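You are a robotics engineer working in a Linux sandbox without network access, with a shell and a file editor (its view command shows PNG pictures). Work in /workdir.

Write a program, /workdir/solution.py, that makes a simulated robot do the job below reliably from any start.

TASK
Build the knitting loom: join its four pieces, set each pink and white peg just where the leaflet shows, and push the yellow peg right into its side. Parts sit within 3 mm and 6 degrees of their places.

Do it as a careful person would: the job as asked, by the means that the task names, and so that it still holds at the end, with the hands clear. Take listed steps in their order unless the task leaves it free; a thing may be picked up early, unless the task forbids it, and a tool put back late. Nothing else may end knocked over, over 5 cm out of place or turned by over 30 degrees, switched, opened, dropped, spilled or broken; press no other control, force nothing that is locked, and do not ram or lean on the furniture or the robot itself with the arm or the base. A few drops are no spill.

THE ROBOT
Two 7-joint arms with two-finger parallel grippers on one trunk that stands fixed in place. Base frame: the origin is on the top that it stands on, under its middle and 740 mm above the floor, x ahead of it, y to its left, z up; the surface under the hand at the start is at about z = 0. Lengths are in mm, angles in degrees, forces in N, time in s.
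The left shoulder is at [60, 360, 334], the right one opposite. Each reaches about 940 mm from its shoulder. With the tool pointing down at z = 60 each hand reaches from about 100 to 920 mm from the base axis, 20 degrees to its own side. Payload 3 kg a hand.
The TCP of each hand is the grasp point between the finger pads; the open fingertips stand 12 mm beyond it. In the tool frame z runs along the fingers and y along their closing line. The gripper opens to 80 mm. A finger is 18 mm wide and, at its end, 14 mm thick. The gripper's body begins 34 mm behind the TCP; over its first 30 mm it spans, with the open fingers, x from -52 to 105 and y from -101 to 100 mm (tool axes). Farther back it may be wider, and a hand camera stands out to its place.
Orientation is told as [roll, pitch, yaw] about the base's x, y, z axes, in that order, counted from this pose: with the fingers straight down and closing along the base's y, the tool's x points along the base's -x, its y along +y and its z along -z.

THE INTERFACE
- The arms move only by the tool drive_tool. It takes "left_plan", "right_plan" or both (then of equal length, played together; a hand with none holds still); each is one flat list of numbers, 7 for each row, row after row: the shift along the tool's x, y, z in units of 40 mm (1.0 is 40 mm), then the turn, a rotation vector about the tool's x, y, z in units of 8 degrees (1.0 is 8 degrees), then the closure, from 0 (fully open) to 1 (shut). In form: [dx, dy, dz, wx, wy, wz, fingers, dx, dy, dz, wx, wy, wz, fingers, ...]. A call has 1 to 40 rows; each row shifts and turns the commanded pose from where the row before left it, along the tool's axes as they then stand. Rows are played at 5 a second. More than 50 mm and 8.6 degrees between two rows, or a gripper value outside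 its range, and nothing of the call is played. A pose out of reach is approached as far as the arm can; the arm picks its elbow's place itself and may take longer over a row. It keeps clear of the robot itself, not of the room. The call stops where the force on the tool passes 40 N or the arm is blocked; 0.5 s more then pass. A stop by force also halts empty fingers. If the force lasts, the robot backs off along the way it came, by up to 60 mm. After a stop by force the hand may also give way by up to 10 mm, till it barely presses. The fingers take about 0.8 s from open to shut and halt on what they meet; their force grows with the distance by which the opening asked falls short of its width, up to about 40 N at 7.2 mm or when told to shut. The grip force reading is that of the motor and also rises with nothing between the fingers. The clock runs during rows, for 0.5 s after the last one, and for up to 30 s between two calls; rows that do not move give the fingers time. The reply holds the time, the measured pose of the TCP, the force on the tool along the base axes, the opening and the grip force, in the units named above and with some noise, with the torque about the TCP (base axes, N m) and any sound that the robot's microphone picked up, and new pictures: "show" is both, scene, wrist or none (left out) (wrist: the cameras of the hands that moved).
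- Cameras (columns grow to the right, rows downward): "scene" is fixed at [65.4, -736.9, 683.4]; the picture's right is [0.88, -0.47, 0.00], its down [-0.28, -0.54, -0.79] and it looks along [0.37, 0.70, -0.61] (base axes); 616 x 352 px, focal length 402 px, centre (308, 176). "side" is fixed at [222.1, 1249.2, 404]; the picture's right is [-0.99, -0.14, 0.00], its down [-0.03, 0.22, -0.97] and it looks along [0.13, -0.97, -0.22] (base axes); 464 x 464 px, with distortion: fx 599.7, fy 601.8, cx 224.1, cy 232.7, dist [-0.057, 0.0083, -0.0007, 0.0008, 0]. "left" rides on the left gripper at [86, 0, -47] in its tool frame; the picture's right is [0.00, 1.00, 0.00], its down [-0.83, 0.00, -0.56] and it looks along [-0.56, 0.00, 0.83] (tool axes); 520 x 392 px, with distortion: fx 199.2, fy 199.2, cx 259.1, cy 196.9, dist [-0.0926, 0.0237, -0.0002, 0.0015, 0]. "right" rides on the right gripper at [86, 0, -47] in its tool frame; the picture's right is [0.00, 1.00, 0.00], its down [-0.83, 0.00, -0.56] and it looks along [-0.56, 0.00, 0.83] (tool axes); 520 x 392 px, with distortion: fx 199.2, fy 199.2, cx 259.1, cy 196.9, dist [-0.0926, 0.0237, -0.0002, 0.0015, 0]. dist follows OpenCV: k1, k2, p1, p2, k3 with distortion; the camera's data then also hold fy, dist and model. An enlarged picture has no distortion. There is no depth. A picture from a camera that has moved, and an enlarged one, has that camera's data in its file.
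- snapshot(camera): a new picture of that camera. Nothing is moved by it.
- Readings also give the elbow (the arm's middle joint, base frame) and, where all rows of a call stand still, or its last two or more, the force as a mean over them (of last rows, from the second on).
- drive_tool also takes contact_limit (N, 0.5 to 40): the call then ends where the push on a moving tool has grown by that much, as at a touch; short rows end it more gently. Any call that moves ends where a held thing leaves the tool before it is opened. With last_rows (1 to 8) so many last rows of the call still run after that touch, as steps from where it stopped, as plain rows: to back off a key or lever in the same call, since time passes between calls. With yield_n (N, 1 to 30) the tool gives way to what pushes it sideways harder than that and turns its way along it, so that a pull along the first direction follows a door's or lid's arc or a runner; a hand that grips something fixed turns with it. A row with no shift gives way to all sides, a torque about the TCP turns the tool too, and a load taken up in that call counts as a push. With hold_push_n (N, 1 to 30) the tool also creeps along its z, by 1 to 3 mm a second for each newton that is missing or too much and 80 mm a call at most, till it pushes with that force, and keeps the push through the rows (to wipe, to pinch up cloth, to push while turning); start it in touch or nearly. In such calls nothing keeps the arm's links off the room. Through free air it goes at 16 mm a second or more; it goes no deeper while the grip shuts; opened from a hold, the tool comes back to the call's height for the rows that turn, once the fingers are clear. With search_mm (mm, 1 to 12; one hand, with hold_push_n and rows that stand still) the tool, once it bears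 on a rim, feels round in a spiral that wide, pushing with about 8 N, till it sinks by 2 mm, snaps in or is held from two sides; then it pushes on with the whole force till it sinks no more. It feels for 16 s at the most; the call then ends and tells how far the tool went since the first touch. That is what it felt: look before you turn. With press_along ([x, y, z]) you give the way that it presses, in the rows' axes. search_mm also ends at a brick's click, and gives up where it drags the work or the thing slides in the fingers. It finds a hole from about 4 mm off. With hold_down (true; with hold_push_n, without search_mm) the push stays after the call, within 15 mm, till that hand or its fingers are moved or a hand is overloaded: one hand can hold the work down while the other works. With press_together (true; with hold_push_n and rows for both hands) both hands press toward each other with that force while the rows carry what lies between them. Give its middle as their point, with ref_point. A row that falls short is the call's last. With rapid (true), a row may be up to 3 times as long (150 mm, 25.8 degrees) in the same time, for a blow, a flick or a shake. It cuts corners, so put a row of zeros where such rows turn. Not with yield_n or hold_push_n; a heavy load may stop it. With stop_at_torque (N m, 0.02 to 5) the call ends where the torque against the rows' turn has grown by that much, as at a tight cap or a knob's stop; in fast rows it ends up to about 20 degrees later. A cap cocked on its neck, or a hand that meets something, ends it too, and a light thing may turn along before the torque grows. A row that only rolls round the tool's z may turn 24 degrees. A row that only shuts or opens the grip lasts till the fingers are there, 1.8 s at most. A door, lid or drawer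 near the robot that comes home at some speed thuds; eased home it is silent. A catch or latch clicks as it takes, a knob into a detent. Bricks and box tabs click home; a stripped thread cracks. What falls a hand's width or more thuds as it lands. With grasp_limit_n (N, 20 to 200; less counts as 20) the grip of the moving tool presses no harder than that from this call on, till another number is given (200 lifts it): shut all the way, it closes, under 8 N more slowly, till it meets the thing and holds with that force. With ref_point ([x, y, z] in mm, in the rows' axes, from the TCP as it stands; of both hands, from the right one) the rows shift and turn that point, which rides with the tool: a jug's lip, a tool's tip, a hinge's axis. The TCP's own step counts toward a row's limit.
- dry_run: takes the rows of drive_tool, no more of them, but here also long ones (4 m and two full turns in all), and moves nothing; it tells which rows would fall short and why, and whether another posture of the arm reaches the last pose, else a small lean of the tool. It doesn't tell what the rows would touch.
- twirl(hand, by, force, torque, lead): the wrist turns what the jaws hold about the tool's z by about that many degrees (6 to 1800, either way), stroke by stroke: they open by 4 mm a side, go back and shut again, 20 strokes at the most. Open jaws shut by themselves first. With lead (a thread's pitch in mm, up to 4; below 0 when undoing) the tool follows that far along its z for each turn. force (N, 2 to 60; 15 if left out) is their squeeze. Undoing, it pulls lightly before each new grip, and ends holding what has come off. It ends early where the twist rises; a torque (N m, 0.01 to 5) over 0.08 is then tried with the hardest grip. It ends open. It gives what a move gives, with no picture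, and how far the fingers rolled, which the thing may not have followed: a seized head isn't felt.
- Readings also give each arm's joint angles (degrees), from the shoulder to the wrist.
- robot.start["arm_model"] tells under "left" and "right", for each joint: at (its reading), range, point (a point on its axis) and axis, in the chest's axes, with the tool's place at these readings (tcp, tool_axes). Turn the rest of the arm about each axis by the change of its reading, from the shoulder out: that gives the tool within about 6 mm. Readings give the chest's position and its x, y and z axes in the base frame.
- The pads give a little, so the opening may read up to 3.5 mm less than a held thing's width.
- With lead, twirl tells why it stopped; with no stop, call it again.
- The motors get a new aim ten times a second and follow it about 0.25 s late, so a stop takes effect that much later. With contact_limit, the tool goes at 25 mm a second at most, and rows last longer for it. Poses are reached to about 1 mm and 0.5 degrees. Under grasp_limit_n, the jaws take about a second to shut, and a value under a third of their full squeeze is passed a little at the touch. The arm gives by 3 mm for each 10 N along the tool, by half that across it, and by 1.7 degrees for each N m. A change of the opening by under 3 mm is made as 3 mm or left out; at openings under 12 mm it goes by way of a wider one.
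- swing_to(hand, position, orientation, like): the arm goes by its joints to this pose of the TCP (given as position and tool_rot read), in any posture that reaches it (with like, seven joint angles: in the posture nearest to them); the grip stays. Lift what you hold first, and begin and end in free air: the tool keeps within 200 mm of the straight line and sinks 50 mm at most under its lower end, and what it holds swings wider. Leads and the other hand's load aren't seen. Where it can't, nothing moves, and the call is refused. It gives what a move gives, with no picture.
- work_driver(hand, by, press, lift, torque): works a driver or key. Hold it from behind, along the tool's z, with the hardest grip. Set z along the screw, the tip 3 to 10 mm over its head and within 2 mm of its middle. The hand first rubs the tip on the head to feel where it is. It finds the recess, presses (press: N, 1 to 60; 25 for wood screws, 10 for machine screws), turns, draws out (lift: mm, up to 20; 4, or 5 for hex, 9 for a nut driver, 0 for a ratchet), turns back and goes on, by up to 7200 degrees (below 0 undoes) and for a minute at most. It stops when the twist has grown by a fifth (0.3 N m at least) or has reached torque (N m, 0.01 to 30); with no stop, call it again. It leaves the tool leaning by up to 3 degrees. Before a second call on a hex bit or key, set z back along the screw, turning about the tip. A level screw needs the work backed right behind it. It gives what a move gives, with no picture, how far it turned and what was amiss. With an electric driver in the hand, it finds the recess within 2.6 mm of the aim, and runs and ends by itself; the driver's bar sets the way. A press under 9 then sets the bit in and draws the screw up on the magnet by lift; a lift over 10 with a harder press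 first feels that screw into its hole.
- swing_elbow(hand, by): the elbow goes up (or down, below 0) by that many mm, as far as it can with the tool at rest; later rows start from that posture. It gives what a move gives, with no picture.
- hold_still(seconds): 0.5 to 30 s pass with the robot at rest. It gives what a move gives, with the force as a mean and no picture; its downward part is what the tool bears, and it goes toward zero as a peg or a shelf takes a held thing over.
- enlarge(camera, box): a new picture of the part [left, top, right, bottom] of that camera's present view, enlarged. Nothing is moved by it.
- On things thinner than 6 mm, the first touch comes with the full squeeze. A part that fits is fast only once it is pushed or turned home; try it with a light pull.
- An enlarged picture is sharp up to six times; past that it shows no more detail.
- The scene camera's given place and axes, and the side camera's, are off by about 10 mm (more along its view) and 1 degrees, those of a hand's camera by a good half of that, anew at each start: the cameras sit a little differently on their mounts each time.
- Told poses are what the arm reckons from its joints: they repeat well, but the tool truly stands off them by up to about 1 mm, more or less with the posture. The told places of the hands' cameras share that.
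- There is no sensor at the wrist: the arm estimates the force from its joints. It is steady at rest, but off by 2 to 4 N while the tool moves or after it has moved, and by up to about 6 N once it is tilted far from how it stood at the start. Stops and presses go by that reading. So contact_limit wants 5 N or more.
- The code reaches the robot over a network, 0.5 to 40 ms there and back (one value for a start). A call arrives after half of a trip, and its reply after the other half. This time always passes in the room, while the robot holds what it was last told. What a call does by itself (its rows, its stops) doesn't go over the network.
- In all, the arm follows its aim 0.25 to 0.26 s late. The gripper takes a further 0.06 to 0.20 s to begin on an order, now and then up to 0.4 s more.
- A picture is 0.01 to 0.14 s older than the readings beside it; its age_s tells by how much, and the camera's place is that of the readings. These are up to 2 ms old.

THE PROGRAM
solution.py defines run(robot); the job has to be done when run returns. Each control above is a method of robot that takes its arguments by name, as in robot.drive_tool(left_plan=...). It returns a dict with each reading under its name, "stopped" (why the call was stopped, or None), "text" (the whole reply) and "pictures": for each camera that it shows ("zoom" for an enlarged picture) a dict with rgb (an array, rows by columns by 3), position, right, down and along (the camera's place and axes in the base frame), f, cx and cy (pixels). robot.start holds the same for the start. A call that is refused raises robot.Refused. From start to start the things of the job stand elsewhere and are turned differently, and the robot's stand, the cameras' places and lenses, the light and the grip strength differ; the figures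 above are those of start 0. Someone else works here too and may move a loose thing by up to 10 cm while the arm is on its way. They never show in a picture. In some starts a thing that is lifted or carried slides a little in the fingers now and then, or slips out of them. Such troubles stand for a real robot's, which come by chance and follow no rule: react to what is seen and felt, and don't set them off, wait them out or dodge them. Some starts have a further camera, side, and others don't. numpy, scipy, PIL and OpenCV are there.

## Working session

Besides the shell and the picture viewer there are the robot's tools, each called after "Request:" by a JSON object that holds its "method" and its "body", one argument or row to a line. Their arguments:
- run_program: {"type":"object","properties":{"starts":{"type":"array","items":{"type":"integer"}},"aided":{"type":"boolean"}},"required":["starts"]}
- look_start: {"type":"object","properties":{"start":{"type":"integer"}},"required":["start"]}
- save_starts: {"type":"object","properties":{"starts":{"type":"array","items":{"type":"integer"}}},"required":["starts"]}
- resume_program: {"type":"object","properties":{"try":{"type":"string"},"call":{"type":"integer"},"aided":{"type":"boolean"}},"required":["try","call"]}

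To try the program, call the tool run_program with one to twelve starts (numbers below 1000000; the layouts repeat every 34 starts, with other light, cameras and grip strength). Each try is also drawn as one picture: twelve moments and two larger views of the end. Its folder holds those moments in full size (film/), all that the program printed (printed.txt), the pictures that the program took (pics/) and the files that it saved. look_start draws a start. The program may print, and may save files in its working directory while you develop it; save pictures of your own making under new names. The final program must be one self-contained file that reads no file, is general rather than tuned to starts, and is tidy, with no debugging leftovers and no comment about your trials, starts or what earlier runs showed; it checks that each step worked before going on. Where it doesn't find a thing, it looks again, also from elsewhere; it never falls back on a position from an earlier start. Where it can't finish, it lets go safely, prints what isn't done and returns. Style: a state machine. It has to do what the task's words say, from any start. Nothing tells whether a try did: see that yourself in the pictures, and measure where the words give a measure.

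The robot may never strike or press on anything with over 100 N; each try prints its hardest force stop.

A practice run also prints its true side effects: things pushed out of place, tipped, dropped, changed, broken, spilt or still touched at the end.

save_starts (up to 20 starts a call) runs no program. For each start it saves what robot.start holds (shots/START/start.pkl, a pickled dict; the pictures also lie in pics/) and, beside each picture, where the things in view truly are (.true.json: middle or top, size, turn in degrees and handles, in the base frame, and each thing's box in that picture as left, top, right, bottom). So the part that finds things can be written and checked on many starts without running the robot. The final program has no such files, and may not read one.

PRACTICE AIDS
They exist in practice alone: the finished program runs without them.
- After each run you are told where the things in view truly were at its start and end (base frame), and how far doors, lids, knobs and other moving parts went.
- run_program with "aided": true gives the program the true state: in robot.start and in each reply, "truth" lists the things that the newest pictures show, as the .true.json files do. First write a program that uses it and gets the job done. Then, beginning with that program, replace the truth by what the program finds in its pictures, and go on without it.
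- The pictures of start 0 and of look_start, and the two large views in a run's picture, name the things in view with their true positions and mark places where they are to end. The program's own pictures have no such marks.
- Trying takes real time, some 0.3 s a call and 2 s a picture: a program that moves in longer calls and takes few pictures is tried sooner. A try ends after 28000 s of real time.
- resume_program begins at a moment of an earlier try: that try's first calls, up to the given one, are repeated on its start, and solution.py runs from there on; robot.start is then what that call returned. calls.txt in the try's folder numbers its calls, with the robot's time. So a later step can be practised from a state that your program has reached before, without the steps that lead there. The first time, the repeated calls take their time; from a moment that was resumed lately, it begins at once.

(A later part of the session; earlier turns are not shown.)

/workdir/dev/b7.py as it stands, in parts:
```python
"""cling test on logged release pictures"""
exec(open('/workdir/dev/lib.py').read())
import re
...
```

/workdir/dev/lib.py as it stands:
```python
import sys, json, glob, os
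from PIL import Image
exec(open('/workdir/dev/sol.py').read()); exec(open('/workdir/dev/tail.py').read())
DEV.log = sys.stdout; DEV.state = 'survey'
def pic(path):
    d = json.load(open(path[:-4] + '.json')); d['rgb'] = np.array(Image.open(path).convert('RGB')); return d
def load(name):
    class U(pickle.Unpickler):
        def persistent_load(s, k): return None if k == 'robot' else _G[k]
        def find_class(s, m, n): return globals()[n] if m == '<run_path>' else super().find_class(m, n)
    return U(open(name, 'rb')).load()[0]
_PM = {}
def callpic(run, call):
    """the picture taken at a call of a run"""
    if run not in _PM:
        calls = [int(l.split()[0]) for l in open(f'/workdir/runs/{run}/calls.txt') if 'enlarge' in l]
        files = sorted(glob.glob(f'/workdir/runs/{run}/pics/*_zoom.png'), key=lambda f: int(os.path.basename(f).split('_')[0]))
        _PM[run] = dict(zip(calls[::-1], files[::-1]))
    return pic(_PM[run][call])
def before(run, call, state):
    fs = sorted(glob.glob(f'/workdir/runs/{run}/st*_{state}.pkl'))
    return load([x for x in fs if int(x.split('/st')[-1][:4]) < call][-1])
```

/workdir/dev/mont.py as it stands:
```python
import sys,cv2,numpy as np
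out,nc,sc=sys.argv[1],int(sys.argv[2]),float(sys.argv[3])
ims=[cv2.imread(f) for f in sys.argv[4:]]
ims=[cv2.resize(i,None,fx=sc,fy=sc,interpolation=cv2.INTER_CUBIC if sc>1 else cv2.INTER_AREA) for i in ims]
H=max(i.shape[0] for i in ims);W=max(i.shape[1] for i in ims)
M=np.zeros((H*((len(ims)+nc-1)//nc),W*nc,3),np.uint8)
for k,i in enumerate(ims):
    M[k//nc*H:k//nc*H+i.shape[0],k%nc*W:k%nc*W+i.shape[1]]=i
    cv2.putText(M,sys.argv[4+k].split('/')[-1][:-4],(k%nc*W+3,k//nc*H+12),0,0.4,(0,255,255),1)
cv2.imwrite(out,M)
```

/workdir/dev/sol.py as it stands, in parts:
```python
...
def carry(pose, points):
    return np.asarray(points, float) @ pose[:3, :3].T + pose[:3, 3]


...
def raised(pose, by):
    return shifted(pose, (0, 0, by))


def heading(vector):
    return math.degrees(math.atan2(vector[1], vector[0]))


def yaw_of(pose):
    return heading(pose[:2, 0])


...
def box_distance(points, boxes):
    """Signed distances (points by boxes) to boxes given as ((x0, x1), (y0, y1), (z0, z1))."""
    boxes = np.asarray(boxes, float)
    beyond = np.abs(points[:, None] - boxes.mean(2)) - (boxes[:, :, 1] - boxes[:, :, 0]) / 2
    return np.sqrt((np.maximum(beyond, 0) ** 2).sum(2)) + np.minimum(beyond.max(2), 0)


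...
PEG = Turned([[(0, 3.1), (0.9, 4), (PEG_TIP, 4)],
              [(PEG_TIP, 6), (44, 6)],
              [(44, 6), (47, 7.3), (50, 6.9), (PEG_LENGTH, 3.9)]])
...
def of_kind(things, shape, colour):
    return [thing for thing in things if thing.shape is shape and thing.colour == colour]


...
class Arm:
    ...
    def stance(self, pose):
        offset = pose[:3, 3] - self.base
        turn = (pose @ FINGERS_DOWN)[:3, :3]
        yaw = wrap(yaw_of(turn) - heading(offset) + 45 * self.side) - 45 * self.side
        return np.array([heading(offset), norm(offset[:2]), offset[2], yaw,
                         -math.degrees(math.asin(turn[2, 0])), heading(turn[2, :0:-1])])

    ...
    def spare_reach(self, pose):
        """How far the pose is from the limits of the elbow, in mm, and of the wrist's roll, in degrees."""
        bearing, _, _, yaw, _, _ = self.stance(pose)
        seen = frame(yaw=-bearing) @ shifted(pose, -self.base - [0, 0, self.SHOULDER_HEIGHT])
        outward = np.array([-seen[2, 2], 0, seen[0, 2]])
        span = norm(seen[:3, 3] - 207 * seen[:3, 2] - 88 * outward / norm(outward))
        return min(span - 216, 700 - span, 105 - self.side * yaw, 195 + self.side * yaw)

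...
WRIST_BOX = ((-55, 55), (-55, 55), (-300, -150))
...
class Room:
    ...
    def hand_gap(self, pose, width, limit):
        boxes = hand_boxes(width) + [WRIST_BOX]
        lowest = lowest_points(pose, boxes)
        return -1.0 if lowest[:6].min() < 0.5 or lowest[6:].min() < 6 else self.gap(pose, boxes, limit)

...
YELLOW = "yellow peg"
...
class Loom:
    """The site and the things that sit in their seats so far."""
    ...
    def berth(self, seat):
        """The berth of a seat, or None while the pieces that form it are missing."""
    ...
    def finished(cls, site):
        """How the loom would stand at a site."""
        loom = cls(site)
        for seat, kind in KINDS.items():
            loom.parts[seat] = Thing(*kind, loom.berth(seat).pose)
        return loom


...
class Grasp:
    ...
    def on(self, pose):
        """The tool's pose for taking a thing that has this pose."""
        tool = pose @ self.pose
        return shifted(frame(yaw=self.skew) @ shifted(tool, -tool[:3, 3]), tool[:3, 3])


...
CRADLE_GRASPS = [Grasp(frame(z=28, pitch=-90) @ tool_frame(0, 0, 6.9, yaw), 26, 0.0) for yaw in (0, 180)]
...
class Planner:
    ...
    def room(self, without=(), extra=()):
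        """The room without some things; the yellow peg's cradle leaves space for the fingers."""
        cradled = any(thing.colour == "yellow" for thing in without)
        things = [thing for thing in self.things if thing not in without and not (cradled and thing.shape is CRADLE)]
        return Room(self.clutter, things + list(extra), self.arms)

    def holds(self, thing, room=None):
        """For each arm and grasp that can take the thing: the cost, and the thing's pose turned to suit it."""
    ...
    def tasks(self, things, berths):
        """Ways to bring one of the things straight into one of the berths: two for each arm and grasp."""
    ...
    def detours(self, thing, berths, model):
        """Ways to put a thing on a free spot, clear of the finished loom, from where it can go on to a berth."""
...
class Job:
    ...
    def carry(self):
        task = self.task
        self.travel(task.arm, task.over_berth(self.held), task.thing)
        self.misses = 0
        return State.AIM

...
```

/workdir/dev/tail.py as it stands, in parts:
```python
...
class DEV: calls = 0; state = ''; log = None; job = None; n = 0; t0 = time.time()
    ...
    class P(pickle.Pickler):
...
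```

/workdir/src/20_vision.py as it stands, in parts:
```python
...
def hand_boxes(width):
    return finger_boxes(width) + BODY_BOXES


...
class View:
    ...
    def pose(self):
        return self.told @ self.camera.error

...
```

Request:
{"method": "run_program", "body": {
  "starts": [91,64,67,68,69,59,36,40]
}}

```text
start 91: the program ran to its end; ended at 822 s after 586 calls; force stops 0; side effects: none; picture: runs/042_start91/film.png
truly, at the start (base frame, mm): knitting loom bar middle [75.0, -697.0, 11.0], turned -103.0 degrees; knitting loom bar middle [336.0, -477.0, 11.0], turned -68.0 degrees; knitting loom bend middle [87.0, -513.0, 11.0], turned 51.0 degrees; knitting loom bend middle [317.0, -348.0, 11.0], turned 90.0 degrees; loom peg middle [181.0, -130.0, 26.0], turned 112.0 degrees; loom peg middle [121.0, -224.0, 36.0], turned -102.0 degrees; loom peg middle [173.0, -190.0, 36.0], turned -102.0 degrees; loom peg middle [164.0, -233.0, 36.0], turned -102.0 degrees; loom peg middle [216.0, -199.0, 36.0], turned -102.0 degrees; loom peg middle [316.0, -178.0, 26.0], turned -154.0 degrees; loom peg middle [259.0, -208.0, 36.0], turned -102.0 degrees; loom peg middle [191.0, -556.0, 26.0], turned -137.0 degrees; loom peg middle [147.0, -753.0, 26.0], turned -85.0 degrees; loom peg middle [274.0, -690.0, 26.0], turned 12.0 degrees; loom peg middle [287.0, -828.0, 36.0], turned -104.0 degrees; loom peg middle [340.0, -796.0, 36.0], turned -104.0 degrees
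truly, at the end (base frame, mm): knitting loom bar middle [315.0, 48.0, 11.0], turned -75.0 degrees; knitting loom bar middle [412.0, 73.0, 11.0], turned 105.0 degrees; knitting loom bend middle [341.0, 147.0, 11.0], turned 105.0 degrees; knitting loom bend middle [387.0, -26.0, 11.0], turned -76.0 degrees; loom peg middle [389.0, 146.0, 34.0], turned 157.0 degrees; loom peg middle [319.0, 156.0, 34.0], turned -124.0 degrees; loom peg middle [412.0, 73.0, 34.0], turned -62.0 degrees; loom peg middle [371.0, -44.0, 34.0], turned -46.0 degrees; loom peg middle [306.0, 85.0, 34.0], turned -31.0 degrees; loom peg middle [428.0, -2.0, 34.0], turned -124.0 degrees; loom peg middle [325.0, 12.0, 34.0], turned -86.0 degrees; loom peg middle [356.0, 165.0, 34.0], turned 57.0 degrees; loom peg middle [422.0, 36.0, 34.0], turned 38.0 degrees; loom peg middle [403.0, 109.0, 34.0], turned 119.0 degrees; loom peg middle [316.0, 48.0, 34.0], turned 9.0 degrees; loom peg middle [299.0, 123.0, 34.0], turned 29.0 degrees
The loom is built.
tasks 21 setbacks 0 calls 586 clock 822.0 real 1762

start 64: the program ran to its end; ended at 810 s after 598 calls; force stops 0; side effects: none; picture: runs/042_start64/film.png
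truly, at the start (base frame, mm): knitting loom bar middle [340.0, -221.0, 11.0], turned -66.0 degrees; knitting loom bar middle [403.0, -69.0, 11.0], turned -52.0 degrees; knitting loom bend middle [221.0, -146.0, 11.0], turned -149.0 degrees; knitting loom bend middle [283.0, -412.0, 11.0], turned 2.0 degrees; loom peg middle [143.0, 133.0, 26.0], turned 112.0 degrees; loom peg middle [191.0, 67.0, 36.0], turned -101.0 degrees; loom peg middle [242.0, 102.0, 36.0], turned -101.0 degrees; loom peg middle [234.0, 59.0, 36.0], turned -101.0 degrees; loom peg middle [285.0, 94.0, 36.0], turned -101.0 degrees; loom peg middle [420.0, 65.0, 26.0], turned -150.0 degrees; loom peg middle [329.0, 86.0, 36.0], turned -101.0 degrees; loom peg middle [356.0, -441.0, 6.0], turned -172.0 degrees; loom peg middle [192.0, -632.0, 26.0], turned -35.0 degrees; loom peg middle [422.0, -493.0, 36.0], turned -94.0 degrees; loom peg middle [419.0, -537.0, 36.0], turned -94.0 degrees; loom peg middle [466.0, -496.0, 36.0], turned -94.0 degrees
truly, at the end (base frame, mm): knitting loom bar middle [432.0, 282.0, 11.0], turned 150.0 degrees; knitting loom bar middle [382.0, 196.0, 11.0], turned -30.0 degrees; knitting loom bend middle [485.0, 194.0, 11.0], turned -30.0 degrees; knitting loom bend middle [329.0, 283.0, 11.0], turned 150.0 degrees; loom peg middle [382.0, 196.0, 34.0], turned 83.0 degrees; loom peg middle [399.0, 301.0, 34.0], turned -135.0 degrees; loom peg middle [506.0, 204.0, 34.0], turned -118.0 degrees; loom peg middle [327.0, 307.0, 34.0], turned -93.0 degrees; loom peg middle [451.0, 161.0, 34.0], turned -135.0 degrees; loom peg middle [465.0, 263.0, 34.0], turned -110.0 degrees; loom peg middle [317.0, 237.0, 34.0], turned -93.0 degrees; loom peg middle [364.0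, 317.0, 34.0], turned -108.0 degrees; loom peg middle [496.0, 241.0, 34.0], turned 133.0 degrees; loom peg middle [308.0, 274.0, 34.0], turned -62.0 degrees; loom peg middle [415.0, 177.0, 34.0], turned 26.0 degrees; loom peg middle [432.0, 282.0, 34.0], turned -28.0 degrees
The loom is built.
tasks 22 setbacks 0 calls 598 clock 810.4 real 1735

start 67: the program ran to its end; ended at 852 s after 699 calls; force stops 0; side effects: none; picture: runs/042_start67/film.png
truly, at the start (base frame, mm): knitting loom bar middle [291.0, -103.0, 11.0], turned 81.0 degrees; knitting loom bar middle [152.0, 66.0, 11.0], turned 75.0 degrees; knitting loom bend middle [290.0, 431.0, 11.0], turned -94.0 degrees; knitting loom bend middle [106.0, -148.0, 11.0], turned 61.0 degrees; loom peg middle [262.0, 274.0, 6.0], turned 78.0 degrees; loom peg middle [203.0, 233.0, 26.0], turned 172.0 degrees; loom peg middle [347.0, 243.0, 36.0], turned -106.0 degrees; loom peg middle [335.0, 201.0, 36.0], turned -106.0 degrees; loom peg middle [389.0, 231.0, 36.0], turned -106.0 degrees; loom peg middle [377.0, 189.0, 36.0], turned -106.0 degrees; loom peg middle [491.0, 326.0, 26.0], turned 147.0 degrees; loom peg middle [279.0, -281.0, 36.0], turned -89.0 degrees; loom peg middle [225.0, -385.0, 26.0], turned 12.0 degrees; loom peg middle [323.0, -280.0, 36.0], turned -89.0 degrees; loom peg middle [202.0, -429.0, 26.0], turned -99.0 degrees; loom peg middle [367.0, -279.0, 36.0], turned -89.0 degrees
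truly, at the end (base frame, mm): knitting loom bar middle [274.0, 44.0, 11.0], turned -150.0 degrees; knitting loom bar middle [324.0, -42.0, 11.0], turned 31.0 degrees; knitting loom bend middle [377.0, 47.0, 11.0], turned 30.0 degrees; knitting loom bend middle [222.0, -44.0, 11.0], turned -150.0 degrees; loom peg middle [257.0, -78.0, 34.0], turned 87.0 degrees; loom peg middle [201.0, -34.0, 34.0], turned -99.0 degrees; loom peg middle [389.0, 0.0, 34.0], turned -119.0 degrees; loom peg middle [307.0, 64.0, 34.0], turned -105.0 degrees; loom peg middle [379.0, 70.0, 34.0], turned -124.0 degrees; loom peg middle [242.0, 25.0, 34.0], turned 59.0 degrees; loom peg middle [292.0, -62.0, 34.0], turned -131.0 degrees; loom peg middle [220.0, -68.0, 34.0], turned 137.0 degrees; loom peg middle [399.0, 37.0, 34.0], turned -52.0 degrees; loom peg middle [342.0, 80.0, 34.0], turned -78.0 degrees; loom peg middle [274.0, 44.0, 34.0], turned -103.0 degrees; loom peg middle [210.0, 2.0, 34.0], turned -93.0 degrees
call 599 CHOOSE: found no way to set the yellow peg
call 650 CHOOSE: found no way to set the yellow peg
call 699 CHOOSE: found no way to set the yellow peg
Not done: yellow peg
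tasks 23 setbacks 3 calls 699 clock 852.3 real 1835

start 68: the program ran to its end; ended at 857 s after 652 calls; force stops 0; side effects: none; picture: runs/042_start68/film.png
truly, at the start (base frame, mm): knitting loom bar middle [207.0, -142.0, 11.0], turned -75.0 degrees; knitting loom bar middle [363.0, 153.0, 11.0], turned -160.0 degrees; knitting loom bend middle [272.0, -12.0, 11.0], turned -94.0 degrees; knitting loom bend middle [427.0, -106.0, 11.0], turned -80.0 degrees; loom peg middle [308.0, 336.0, 26.0], turned -92.0 degrees; loom peg middle [364.0, 316.0, 36.0], turned -118.0 degrees; loom peg middle [439.0, 380.0, 6.0], turned 162.0 degrees; loom peg middle [403.0, 296.0, 36.0], turned -118.0 degrees; loom peg middle [462.0, 314.0, 36.0], turned -118.0 degrees; loom peg middle [411.0, 235.0, 6.0], turned 152.0 degrees; loom peg middle [530.0, 294.0, 26.0], turned 170.0 degrees; loom peg middle [228.0, -239.0, 26.0], turned 178.0 degrees; loom peg middle [250.0, -349.0, 26.0], turned 96.0 degrees; loom peg middle [432.0, -291.0, 26.0], turned 61.0 degrees; loom peg middle [408.0, -355.0, 36.0], turned -111.0 degrees; loom peg middle [465.0, -330.0, 36.0], turned -111.0 degrees
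truly, at the end (base frame, mm): knitting loom bar middle [336.0, -34.0, 11.0], turned 15.0 degrees; knitting loom bar middle [310.0, 63.0, 11.0], turned -165.0 degrees; knitting loom bend middle [410.0, 38.0, 11.0], turned 15.0 degrees; knitting loom bend middle [236.0, -9.0, 11.0], turned -165.0 degrees; loom peg middle [310.0, 63.0, 34.0], turned -110.0 degrees; loom peg middle [428.0, 23.0, 34.0], turned -143.0 degrees; loom peg middle [385.0, 79.0, 34.0], turned 79.0 degrees; loom peg middle [372.0, -24.0, 34.0], turned -133.0 degrees; loom peg middle [299.0, -43.0, 34.0], turned -165.0 degrees; loom peg middle [228.0, -31.0, 34.0], turned 154.0 degrees; loom peg middle [237.0, 39.0, 34.0], turned 71.0 degrees; loom peg middle [418.0, 59.0, 34.0], turned -124.0 degrees; loom peg middle [274.0, 53.0, 34.0], turned 96.0 degrees; loom peg middle [261.0, -50.0, 34.0], turned 154.0 degrees; loom peg middle [409.0, -10.0, 34.0], turned -84.0 degrees; loom peg middle [218.0, 6.0, 34.0], turned -69.0 degrees
The loom is built.
tasks 25 setbacks 0 calls 652 clock 857.2 real 1814

start 69: the program ran to its end; ended at 830 s after 592 calls; force stops 0; side effects: none; picture: runs/042_start69/film.png
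truly, at the start (base frame, mm): knitting loom bar middle [140.0, 122.0, 11.0], turned -95.0 degrees; knitting loom bar middle [453.0, 148.0, 11.0], turned -108.0 degrees; knitting loom bend middle [324.0, 80.0, 11.0], turned -64.0 degrees; knitting loom bend middle [353.0, -67.0, 11.0], turned -131.0 degrees; loom peg middle [340.0, 401.0, 26.0], turned 57.0 degrees; loom peg middle [202.0, 296.0, 36.0], turned -86.0 degrees; loom peg middle [243.0, 343.0, 36.0], turned -86.0 degrees; loom peg middle [246.0, 299.0, 36.0], turned -86.0 degrees; loom peg middle [287.0, 346.0, 36.0], turned -86.0 degrees; loom peg middle [290.0, 302.0, 36.0], turned -86.0 degrees; loom peg middle [470.0, 286.0, 26.0], turned 53.0 degrees; loom peg middle [258.0, -253.0, 36.0], turned -88.0 degrees; loom peg middle [166.0, -239.0, 26.0], turned 91.0 degrees; loom peg middle [302.0, -251.0, 36.0], turned -88.0 degrees; loom peg middle [304.0, -295.0, 36.0], turned -88.0 degrees; loom peg middle [334.0, -204.0, 6.0], turned -180.0 degrees
truly, at the end (base frame, mm): knitting loom bar middle [495.0, -360.0, 11.0], turned -89.0 degrees; knitting loom bar middle [594.0, -359.0, 11.0], turned -89.0 degrees; knitting loom bend middle [546.0, -449.0, 11.0], turned -89.0 degrees; knitting loom bend middle [543.0, -269.0, 11.0], turned 91.0 degrees; loom peg middle [496.0, -398.0, 34.0], turned -156.0 degrees; loom peg middle [589.0, -282.0, 34.0], turned -164.0 degrees; loom peg middle [494.0, -322.0, 34.0], turned -166.0 degrees; loom peg middle [592.0, -435.0, 34.0], turned 163.0 degrees; loom peg middle [527.0, -463.0, 34.0], turned 121.0 degrees; loom peg middle [523.0, -256.0, 34.0], turned -178.0 degrees; loom peg middle [594.0, -358.0, 34.0], turned 55.0 degrees; loom peg middle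 [500.0, -436.0, 34.0], turned -78.0 degrees; loom peg middle [562.0, -255.0, 34.0], turned -162.0 degrees; loom peg middle [495.0, -360.0, 34.0], turned -54.0 degrees; loom peg middle [594.0, -321.0, 34.0], turned -45.0 degrees; loom peg middle [595.0, -396.0, 34.0], turned 95.0 degrees
The loom is built.
tasks 22 setbacks 0 calls 592 clock 830.5 real 1715

start 59: the program ran to its end; ended at 815 s after 587 calls; force stops 0; side effects: none; picture: runs/042_start59/film.png
truly, at the start (base frame, mm): knitting loom bar middle [304.0, -353.0, 11.0], turned -127.0 degrees; knitting loom bar middle [415.0, -310.0, 11.0], turned -65.0 degrees; knitting loom bend middle [334.0, -120.0, 11.0], turned -106.0 degrees; knitting loom bend middle [426.0, -745.0, 11.0], turned -72.0 degrees; loom peg middle [241.0, 89.0, 26.0], turned 153.0 degrees; loom peg middle [313.0, 12.0, 36.0], turned -90.0 degrees; loom peg middle [313.0, -32.0, 36.0], turned -90.0 degrees; loom peg middle [357.0, 12.0, 36.0], turned -90.0 degrees; loom peg middle [357.0, -32.0, 36.0], turned -90.0 degrees; loom peg middle [401.0, 12.0, 36.0], turned -90.0 degrees; loom peg middle [152.0, -593.0, 6.0], turned -76.0 degrees; loom peg middle [152.0, -719.0, 26.0], turned -125.0 degrees; loom peg middle [246.0, -586.0, 36.0], turned -79.0 degrees; loom peg middle [243.0, -682.0, 6.0], turned 5.0 degrees; loom peg middle [289.0, -578.0, 36.0], turned -79.0 degrees; loom peg middle [297.0, -621.0, 36.0], turned -79.0 degrees
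truly, at the end (base frame, mm): knitting loom bar middle [392.0, 177.0, 11.0], turned -43.0 degrees; knitting loom bar middle [461.0, 248.0, 11.0], turned -43.0 degrees; knitting loom bend middle [492.0, 151.0, 11.0], turned -44.0 degrees; knitting loom bend middle [361.0, 274.0, 11.0], turned 137.0 degrees; loom peg middle [365.0, 203.0, 34.0], turned 140.0 degrees; loom peg middle [488.0, 128.0, 34.0], turned -16.0 degrees; loom peg middle [403.0, 299.0, 34.0], turned -42.0 degrees; loom peg middle [338.0, 270.0, 34.0], turned -75.0 degrees; loom peg middle [420.0, 151.0, 34.0], turned -95.0 degrees; loom peg middle [514.0, 193.0, 34.0], turned -88.0 degrees; loom peg middle [462.0, 248.0, 34.0], turned -57.0 degrees; loom peg middle [365.0, 298.0, 34.0], turned 140.0 degrees; loom peg middle [515.0, 155.0, 34.0], turned -2.0 degrees; loom peg middle [434.0, 274.0, 34.0], turned 79.0 degrees; loom peg middle [450.0, 127.0, 34.0], turned -146.0 degrees; loom peg middle [339.0, 232.0, 34.0], turned 32.0 degrees
The loom is built.
tasks 21 setbacks 0 calls 587 clock 815.1 real 1741

start 36: the program ran to its end; ended at 828 s after 665 calls; force stops 0; side effects: none; picture: runs/042_start36/film.png
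truly, at the start (base frame, mm): knitting loom bar middle [307.0, -190.0, 11.0], turned -15.0 degrees; knitting loom bar middle [334.0, -62.0, 11.0], turned 67.0 degrees; knitting loom bend middle [141.0, -31.0, 11.0], turned -78.0 degrees; knitting loom bend middle [102.0, -533.0, 11.0], turned -1.0 degrees; loom peg middle [185.0, 168.0, 26.0], turned 170.0 degrees; loom peg middle [269.0, 68.0, 36.0], turned -90.0 degrees; loom peg middle [313.0, 112.0, 36.0], turned -90.0 degrees; loom peg middle [313.0, 68.0, 36.0], turned -90.0 degrees; loom peg middle [357.0, 112.0, 36.0], turned -90.0 degrees; loom peg middle [357.0, 68.0, 36.0], turned -90.0 degrees; loom peg middle [401.0, 112.0, 36.0], turned -90.0 degrees; loom peg middle [274.0, -557.0, 36.0], turned -90.0 degrees; loom peg middle [274.0, -601.0, 36.0], turned -90.0 degrees; loom peg middle [318.0, -557.0, 36.0], turned -90.0 degrees; loom peg middle [318.0, -601.0, 36.0], turned -90.0 degrees; loom peg middle [362.0, -557.0, 36.0], turned -90.0 degrees
truly, at the end (base frame, mm): knitting loom bar middle [284.0, -148.0, 11.0], turned -75.0 degrees; knitting loom bar middle [380.0, -122.0, 11.0], turned 105.0 degrees; knitting loom bend middle [309.0, -48.0, 11.0], turned 105.0 degrees; knitting loom bend middle [355.0, -222.0, 11.0], turned -75.0 degrees; loom peg middle [357.0, -49.0, 34.0], turned 141.0 degrees; loom peg middle [396.0, -197.0, 34.0], turned -161.0 degrees; loom peg middle [294.0, -184.0, 34.0], turned -103.0 degrees; loom peg middle [381.0, -122.0, 34.0], turned -124.0 degrees; loom peg middle [340.0, -240.0, 34.0], turned -131.0 degrees; loom peg middle [287.0, -40.0, 34.0], turned -45.0 degrees; loom peg middle [274.0, -111.0, 34.0], turned -64.0 degrees; loom peg middle [284.0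, -148.0, 34.0], turned 43.0 degrees; loom peg middle [307.0, -220.0, 34.0], turned -101.0 degrees; loom peg middle [324.0, -30.0, 34.0], turned -90.0 degrees; loom peg middle [371.0, -86.0, 34.0], turned 27.0 degrees; loom peg middle [268.0, -73.0, 34.0], turned 7.0 degrees
call 65 CARRY: the left hand did not arrive: stopped in row 21 (left hand): the held thing left the tool; the commanded pose is now the measured one
call 565 CHOOSE: found no way to set the yellow peg
call 616 CHOOSE: found no way to set the yellow peg
call 665 CHOOSE: found no way to set the yellow peg
Not done: yellow peg
tasks 20 setbacks 4 calls 665 clock 827.6 real 1860

start 40: the program ran to its end; ended at 817 s after 599 calls; force stops 0; side effects: none; picture: runs/042_start40/film.png
truly, at the start (base frame, mm): knitting loom bar middle [214.0, -267.0, 11.0], turned -93.0 degrees; knitting loom bar middle [276.0, -90.0, 11.0], turned -149.0 degrees; knitting loom bend middle [230.0, 40.0, 11.0], turned 90.0 degrees; knitting loom bend middle [357.0, -255.0, 11.0], turned -173.0 degrees; loom peg middle [84.0, 179.0, 26.0], turned -130.0 degrees; loom peg middle [233.0, 203.0, 36.0], turned -89.0 degrees; loom peg middle [277.0, 247.0, 36.0], turned -89.0 degrees; loom peg middle [277.0, 203.0, 36.0], turned -89.0 degrees; loom peg middle [321.0, 248.0, 36.0], turned -89.0 degrees; loom peg middle [397.0, 87.0, 26.0], turned -141.0 degrees; loom peg middle [365.0, 249.0, 36.0], turned -89.0 degrees; loom peg middle [211.0, -453.0, 26.0], turned -7.0 degrees; loom peg middle [238.0, -585.0, 26.0], turned -81.0 degrees; loom peg middle [284.0, -335.0, 26.0], turned 57.0 degrees; loom peg middle [313.0, -452.0, 36.0], turned -90.0 degrees; loom peg middle [357.0, -408.0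, 36.0], turned -90.0 degrees
truly, at the end (base frame, mm): knitting loom bar middle [250.0, -51.0, 11.0], turned -59.0 degrees; knitting loom bar middle [337.0, -1.0, 11.0], turned -59.0 degrees; knitting loom bend middle [339.0, -104.0, 11.0], turned -60.0 degrees; knitting loom bend middle [248.0, 51.0, 11.0], turned 120.0 degrees; loom peg middle [294.0, 63.0, 34.0], turned -143.0 degrees; loom peg middle [372.0, -69.0, 34.0], turned -150.0 degrees; loom peg middle [224.0, 53.0, 34.0], turned -119.0 degrees; loom peg middle [231.0, -18.0, 34.0], turned -90.0 degrees; loom peg middle [270.0, -84.0, 34.0], turned -137.0 degrees; loom peg middle [329.0, -125.0, 34.0], turned 171.0 degrees; loom peg middle [337.0, -1.0, 34.0], turned -91.0 degrees; loom peg middle [257.0, 73.0, 34.0], turned 49.0 degrees; loom peg middle [362.0, -106.0, 34.0], turned 21.0 degrees; loom peg middle [215.0, 16.0, 34.0], turned -33.0 degrees; loom peg middle [292.0, -115.0, 34.0], turned 44.0 degrees; loom peg middle [356.0, -34.0, 34.0], turned -20.0 degrees
The loom is built.
tasks 22 setbacks 0 calls 599 clock 816.7 real 1756
```

```bash
cd /workdir; python dev/sum.py 042_start36; python dev/sum.py 042_start67; cat > /tmp/t1.py <<'E'
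exec(open('/workdir/dev/lib.py').read())
for run in ('042_start36','042_start67'):
    job=load(sorted(glob.glob(f'/workdir/runs/{run}/st*_choose.pkl'))[-1])
    y=of_kind(job.things,PEG,'yellow')[0]; P=job.planner
    print(run,y.place,heading(y.pose[:3,2]),job.loom.site[:3,3],yaw_of(job.loom.site))
    H=P.holds(y); print('holds',[(a.name,CRADLE_GRASPS.index(g),c[0]) for (a,g),c in H.items()])
    b=job.loom.berth(YELLOW); room=P.room([y])
    for a in job.rig.arms:
        for g in CRADLE_GRASPS:
            for nm,tool in (('pick',g.on(y.pose)),('put',b.pose@g.pose)):
                print(a.name,CRADLE_GRASPS.index(g),nm,a.stance(tool).round(),'spare',round(a.spare_reach(tool)),round(a.spare_reach(raised(tool,100))),'gap',round(room.hand_gap(tool,26,14),1))
    print(len(list(P.tasks([y],[b]))),len(list(P.detours(y,[b],Loom.finished(job.loom.site)))))
E
python /tmp/t1.py; awk '/CHOOSE call 564/,/SURVEY/' runs/042_start36/log.txt | cut -c1-250 | head
```

```text
== 042_start36

   found {'teal_f': 3, 'purple_f': 1, 'wood_f': 3, 'pink': 7, 'white': 7, 'yellow': 1} lying 0 seated 0
   site [ 330. -120.] -75.0
  56 teal bar>spot l c1.0 L-0/-0 
   !! ! 65 drive_tool stopped in row 21 (left hand): the held thing left the tool; the commanded pose is now the mea
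   !! CARRY call 64 TROUBLE the left hand did not arrive: stopped in row 21 (left hand): the held thing left the tool; the commanded pose is now the measured one
   found {'purple_f': 1, 'teal_f': 3, 'wood_f': 3, 'pink': 7, 'white': 7, 'yellow': 1} lying 0 seated 0
   site [ 330. -135.] -75.0
 119 purple bar l c0.3 L-0/-0 
 137 left bend r c0.8 L-0/-0 e ok 0.78
 161 teal bend>spot r c6.7 L40/40 
 176 right bend r c1.7 L15/15 e ok 1.32
 200 teal bar l c0.3 L-0/-0 (gap 0.8)e ok 0.45
 223 pink peg 6 r c0.3 L0/0 e ok 0.39
 250 pink peg 4 r c0.7 L-0/-0 e ok 0.32
 273 pink peg 7 r c0.7 L0/-0 e ok 0.29
 300 pink peg 5 r c0.6 L0/0 e ok 0.26
 325 pink peg 1 r c0.8 L0/-0 e ok 0.3
 348 pink peg 3 l c0.6 L-0/0 e ok 0.27
 374 pink peg 2 l c0.6 L-0/-0 e ok 0.51
 399 white peg 4 r c0.3 L0/-0 e ok 1.03
 424 white peg 5 r c0.6 L-0/-0 e ok 0.2
 448 white peg 3 r c0.7 L-0/0 e ok 0.89
 471 white peg 7 r c0.6 L-0/-0 e ok 0.95
 494 white peg 6 r c1.2 L0/-0 e ok 0.67
 515 white peg 1 r c2.5 L15/15 e ok 0.52
 544 white peg 2 r c3.1 L15/15 e ok 0.99
   !! CHOOSE call 565 TROUBLE found no way to set the yellow peg
   found {'wood_f': 3, 'teal_f': 3, 'purple_f': 1, 'pink': 7, 'white': 7, 'yellow': 1} lying 0 seated 18
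   !! CHOOSE call 616 TROUBLE found no way to set the yellow peg
   found {'wood_f': 3, 'purple_f': 1, 'teal_f': 3, 'pink': 7, 'white': 7, 'yellow': 1} lying 0 seated 18
   !! CHOOSE call 665 TROUBLE found no way to set the yellow peg
PARK call 665 clock 827.6 real 1860
== 042_start67

   found {'teal_f': 3, 'wood_f': 3, 'purple_f': 1, 'pink': 7, 'white': 7, 'yellow': 1} lying 1 seated 0
   site [300.   0.] -150.0
  56 purple bar r c1.4 L-0/-0 
  74 right bend l c0.3 L-0/-0 e ok 1.13
 110 teal bend>spot l c3.2 L-15/-15 
 126 left bend l c0.2 L-0/0 e ok 0.92
 160 teal bar r c0.5 L-0/-0 (gap 0.6)e ok 0.5
 191 pink peg 2 l c0.8 L-0/0 e ok 0.72
 217 pink peg 7 l c0.6 L-0/-0 e ok 0.73
 239 pink peg 5 l c0.6 L-0/-0 e ok 0.69
 264 pink peg 1 r c0.6 L0/0 e ok 0.1
 292 pink peg 6 r c0.6 L0/0 e ok 0.95
 315 pink peg 3 r c2.2 L15/15 e ok 0.6
 339 pink peg>spot r c6.5 L-15/-15 
 355 pink peg>spot r c1.9 L48/-40 
 373 pink peg 4 r c0.4 L0/0 e ok 0.78
 394 white peg 5 r c0.3 L-0/0 e ok 0.65
 418 white peg 2 l c0.6 L-1/-0 e ok 0.75
 446 white peg 6 l c0.7 L-0/0 e ok 0.75
 471 white peg 1 l c0.6 L-0/0 e ok 0.57
 492 white peg 4 l c0.7 L0/0 e ok 0.42d
 518 white peg>spot r c5.6 L40/40 
 537 white peg 3 r c0.4 L-0/0 e ok 0.43
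 560 white peg>spot r c6.0 L47/47 
 576 white peg 7 r c0.5 L-0/0 e ok 1.13
   !! CHOOSE call 599 TROUBLE found no way to set the yellow peg
   found {'wood_f': 3, 'purple_f': 1, 'teal_f': 3, 'pink': 7, 'white': 7, 'yellow': 1} lying 0 seated 18
   !! CHOOSE call 650 TROUBLE found no way to set the yellow peg
   found {'wood_f': 3, 'purple_f': 1, 'teal_f': 3, 'pink': 7, 'white': 7, 'yellow': 1} lying 0 seated 18
   !! CHOOSE call 699 TROUBLE found no way to set the yellow peg
PARK call 699 clock 852.3 real 1835
042_start36 [ 514.23 -403.15   16.23] 148.03946886946468 [ 332.36 -135.43    0.  ] -74.9931860930873
holds []
right 0 pick [ -5. 455.  23. 153.  -1.  -0.] spare 42 42 gap -0.5
right 0 put [ 43. 274.  18. 152.  -0.   0.] spare -1 -30 gap 3.2
right 1 pick [ -5. 455.  23. -27.   1.   0.] spare 78 78 gap -0.5
right 1 put [ 43. 274.  18. -28.  -0.  -0.] spare -1 -30 gap 2.4
left 0 pick [ -59.  886.   23. -153.   -1.   -0.] spare -107 -101 gap -0.5
left 0 put [-69. 571.  18. -96.  -0.   0.] spare 99 99 gap 3.2
left 1 pick [-59. 886.  23.  27.   1.   0.] spare -107 -101 gap -0.5
left 1 put [-69. 571.  18.  84.  -0.  -0.] spare 21 21 gap 2.4
0 0
042_start67 [ 366.96 -113.25   16.81] -157.24286501137968 [300.6    0.93   0.  ] -149.50122230380626
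holds []
right 0 pick [ 39. 392.  24. 164.   0.   0.] spare 31 31 gap -4.3
right 0 put [ 66. 458.  18.  54.  -0.   0.] spare 141 141 gap 3.2
right 1 pick [ 39. 392.  24. -16.  -0.  -0.] spare 89 87 gap -4.3
right 1 put [  66.  458.   18. -126.   -0.   -0.] spare -21 -21 gap 2.4
left 0 pick [ -57.  564.   24. -100.    0.    0.] spare 95 95 gap -4.3
left 0 put [ -59.  353.   18. -181.   -0.    0.] spare 14 14 gap 3.2
left 1 pick [-57. 564.  24.  80.  -0.  -0.] spare 25 25 gap -4.3
left 1 put [-59. 353.  18.  -1.  -0.  -0.] spare 70 49 gap 2.4
0 0
```

```bash
cd /workdir && cat > /tmp/t1.py <<'E'
exec(open('/workdir/dev/lib.py').read())
for run in ('042_start36','042_start67'):
  for f in (sorted(glob.glob(f'/workdir/runs/{run}/st*_choose.pkl'))[k] for k in (0,3,-3,-1)):
    job=load(f)
    y=of_kind(job.things,PEG,'yellow')[0]; P=job.planner
    room=P.room([y]); tool=CRADLE_GRASPS[1].on(y.pose)
    boxes=hand_boxes(26)+[WRIST_BOX]
    d=box_distance(carry(inv(tool),room.small[:,:3]),boxes)-room.small[:,3:]
    i,j=np.unravel_index(d.argmin(),d.shape)
    print(f[-28:],y.place,'gap',room.hand_gap(tool,26,14),room.small[i],'box',j,'clutter' if i<len(job.clutter.balls) else 'thing',job.clutter.wall)
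E
python /tmp/t1.py; cd runs;  python ../dev/mont.py /tmp/m.jpg 2 1 042_start36/film/11* 042_start67/film/11* 042_start36/film/00* 042_start67/film/00*
```

```text
42_start36/st0053_choose.pkl [ 514.36 -403.15   16.36] gap -0.09989416284200159 [ 546.   -300.     70.72    3.  ] box 7 clutter [  1.  -0. 732.]
42_start36/st0134_choose.pkl [ 513.98 -403.04   16.73] gap -0.9906378573353942 [ 546.   -300.     70.72    3.  ] box 7 clutter [  1.  -0. 732.]
42_start36/st0565_choose.pkl [ 513.98 -403.04   16.73] gap -0.9906378573353942 [ 546.   -300.     70.72    3.  ] box 7 clutter [  1.  -0. 732.]
42_start36/st0665_choose.pkl [ 514.23 -403.15   16.23] gap -0.46064378282711527 [ 546.   -300.     70.72    3.  ] box 7 clutter [  1.  -0. 732.]
42_start67/st0053_choose.pkl [ 366.82 -113.17   16.46] gap 8.081928000034072 [ 395.07 -223.8    46.78    7.8 ] box 6 thing [  1.  -0. 732.]
42_start67/st0074_choose.pkl [ 366.82 -113.17   16.46] gap 8.081928000034072 [ 395.07 -223.8    46.78    7.8 ] box 6 thing [  1.  -0. 732.]
42_start67/st0599_choose.pkl [ 366.82 -113.17   16.46] gap -4.859994634303045 [323.78 -41.61  54.42   7.8 ] box 6 thing [  1.  -0. 732.]
42_start67/st0699_choose.pkl [ 366.96 -113.25   16.81] gap -4.2539533988187435 [325.83 -42.43  54.     7.8 ] box 6 thing [  1.  -0. 732.]
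```

View /tmp/m.jpg

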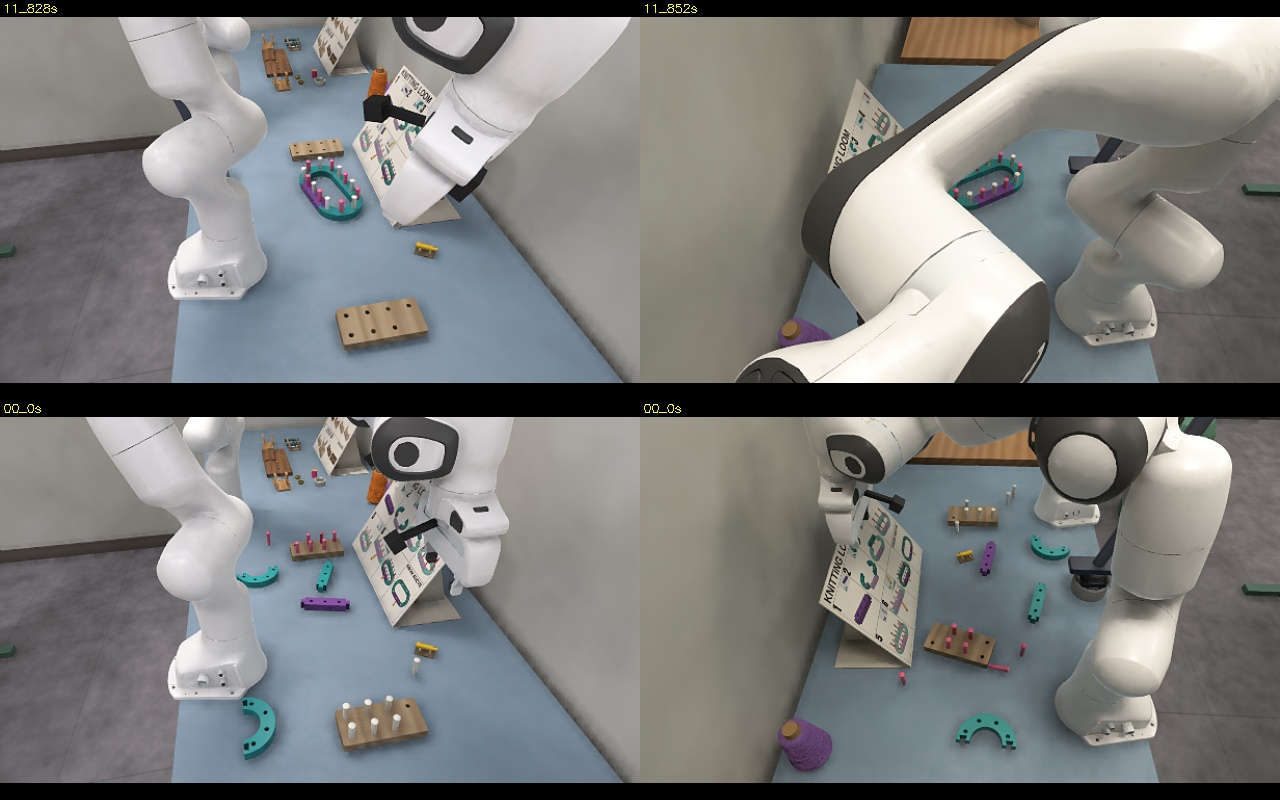

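```bash
cd /workdir; head -c 1500 dev/z5.py; cat > /tmp/t1.py <<'E'
exec(open('/workdir/dev/lib.py').read())
import re
ims=[]
for run in ('042_start91','042_start64','042_start68','042_start40'):
    cs=sorted({int(l.split()[1]) for l in open(f'/workdir/runs/{run}/log.txt') if 'T yellow' in l})[:3]
    ims.append(np.hstack([np.array(callpic(run,c)['rgb'])[...,::-1] for c in cs])); print(run,cs)
cv2.imwrite('/tmp/m.jpg',np.vstack(ims[:3]))
E
python /tmp/t1.py
```

```text
exec(open('/workdir/dev/lib.py').read())
def show(job, seats, n=6):
    t0=time.time()
    for task in itertools.islice(job.options(seats), n):
        st=task.arm.stance
        print('  ', task.thing.name, task.thing.place.round(), task.berth.seat or ('stand' if task.thing.shape is PEG and task.berth.pose[2,2]>.9 else 'spot'), task.berth.pose[:2,3].round(), task.arm.name, round(task.cost,1), st(task.pick).round(), st(task.berth.pose@task.grasp.pose).round(), task.grasp.skew)
    print('time', round(time.time()-t0,1))
if __name__=='__main__':
    show(load('/workdir/runs/030_start25/st0671_choose.pkl'), ['white peg 6'])
    job=load('/workdir/runs/030_start25/st0343_choose.pkl'); show(job, STEPS[4],3)
    show(load('/workdir/runs/030_start9/st0057_choose.pkl'), ['purple bar'])
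042_start91 [556, 559, 563]
042_start64 [552, 555, 558]
042_start68 [626, 629, 632]
042_start40 [551, 554, 558]
```

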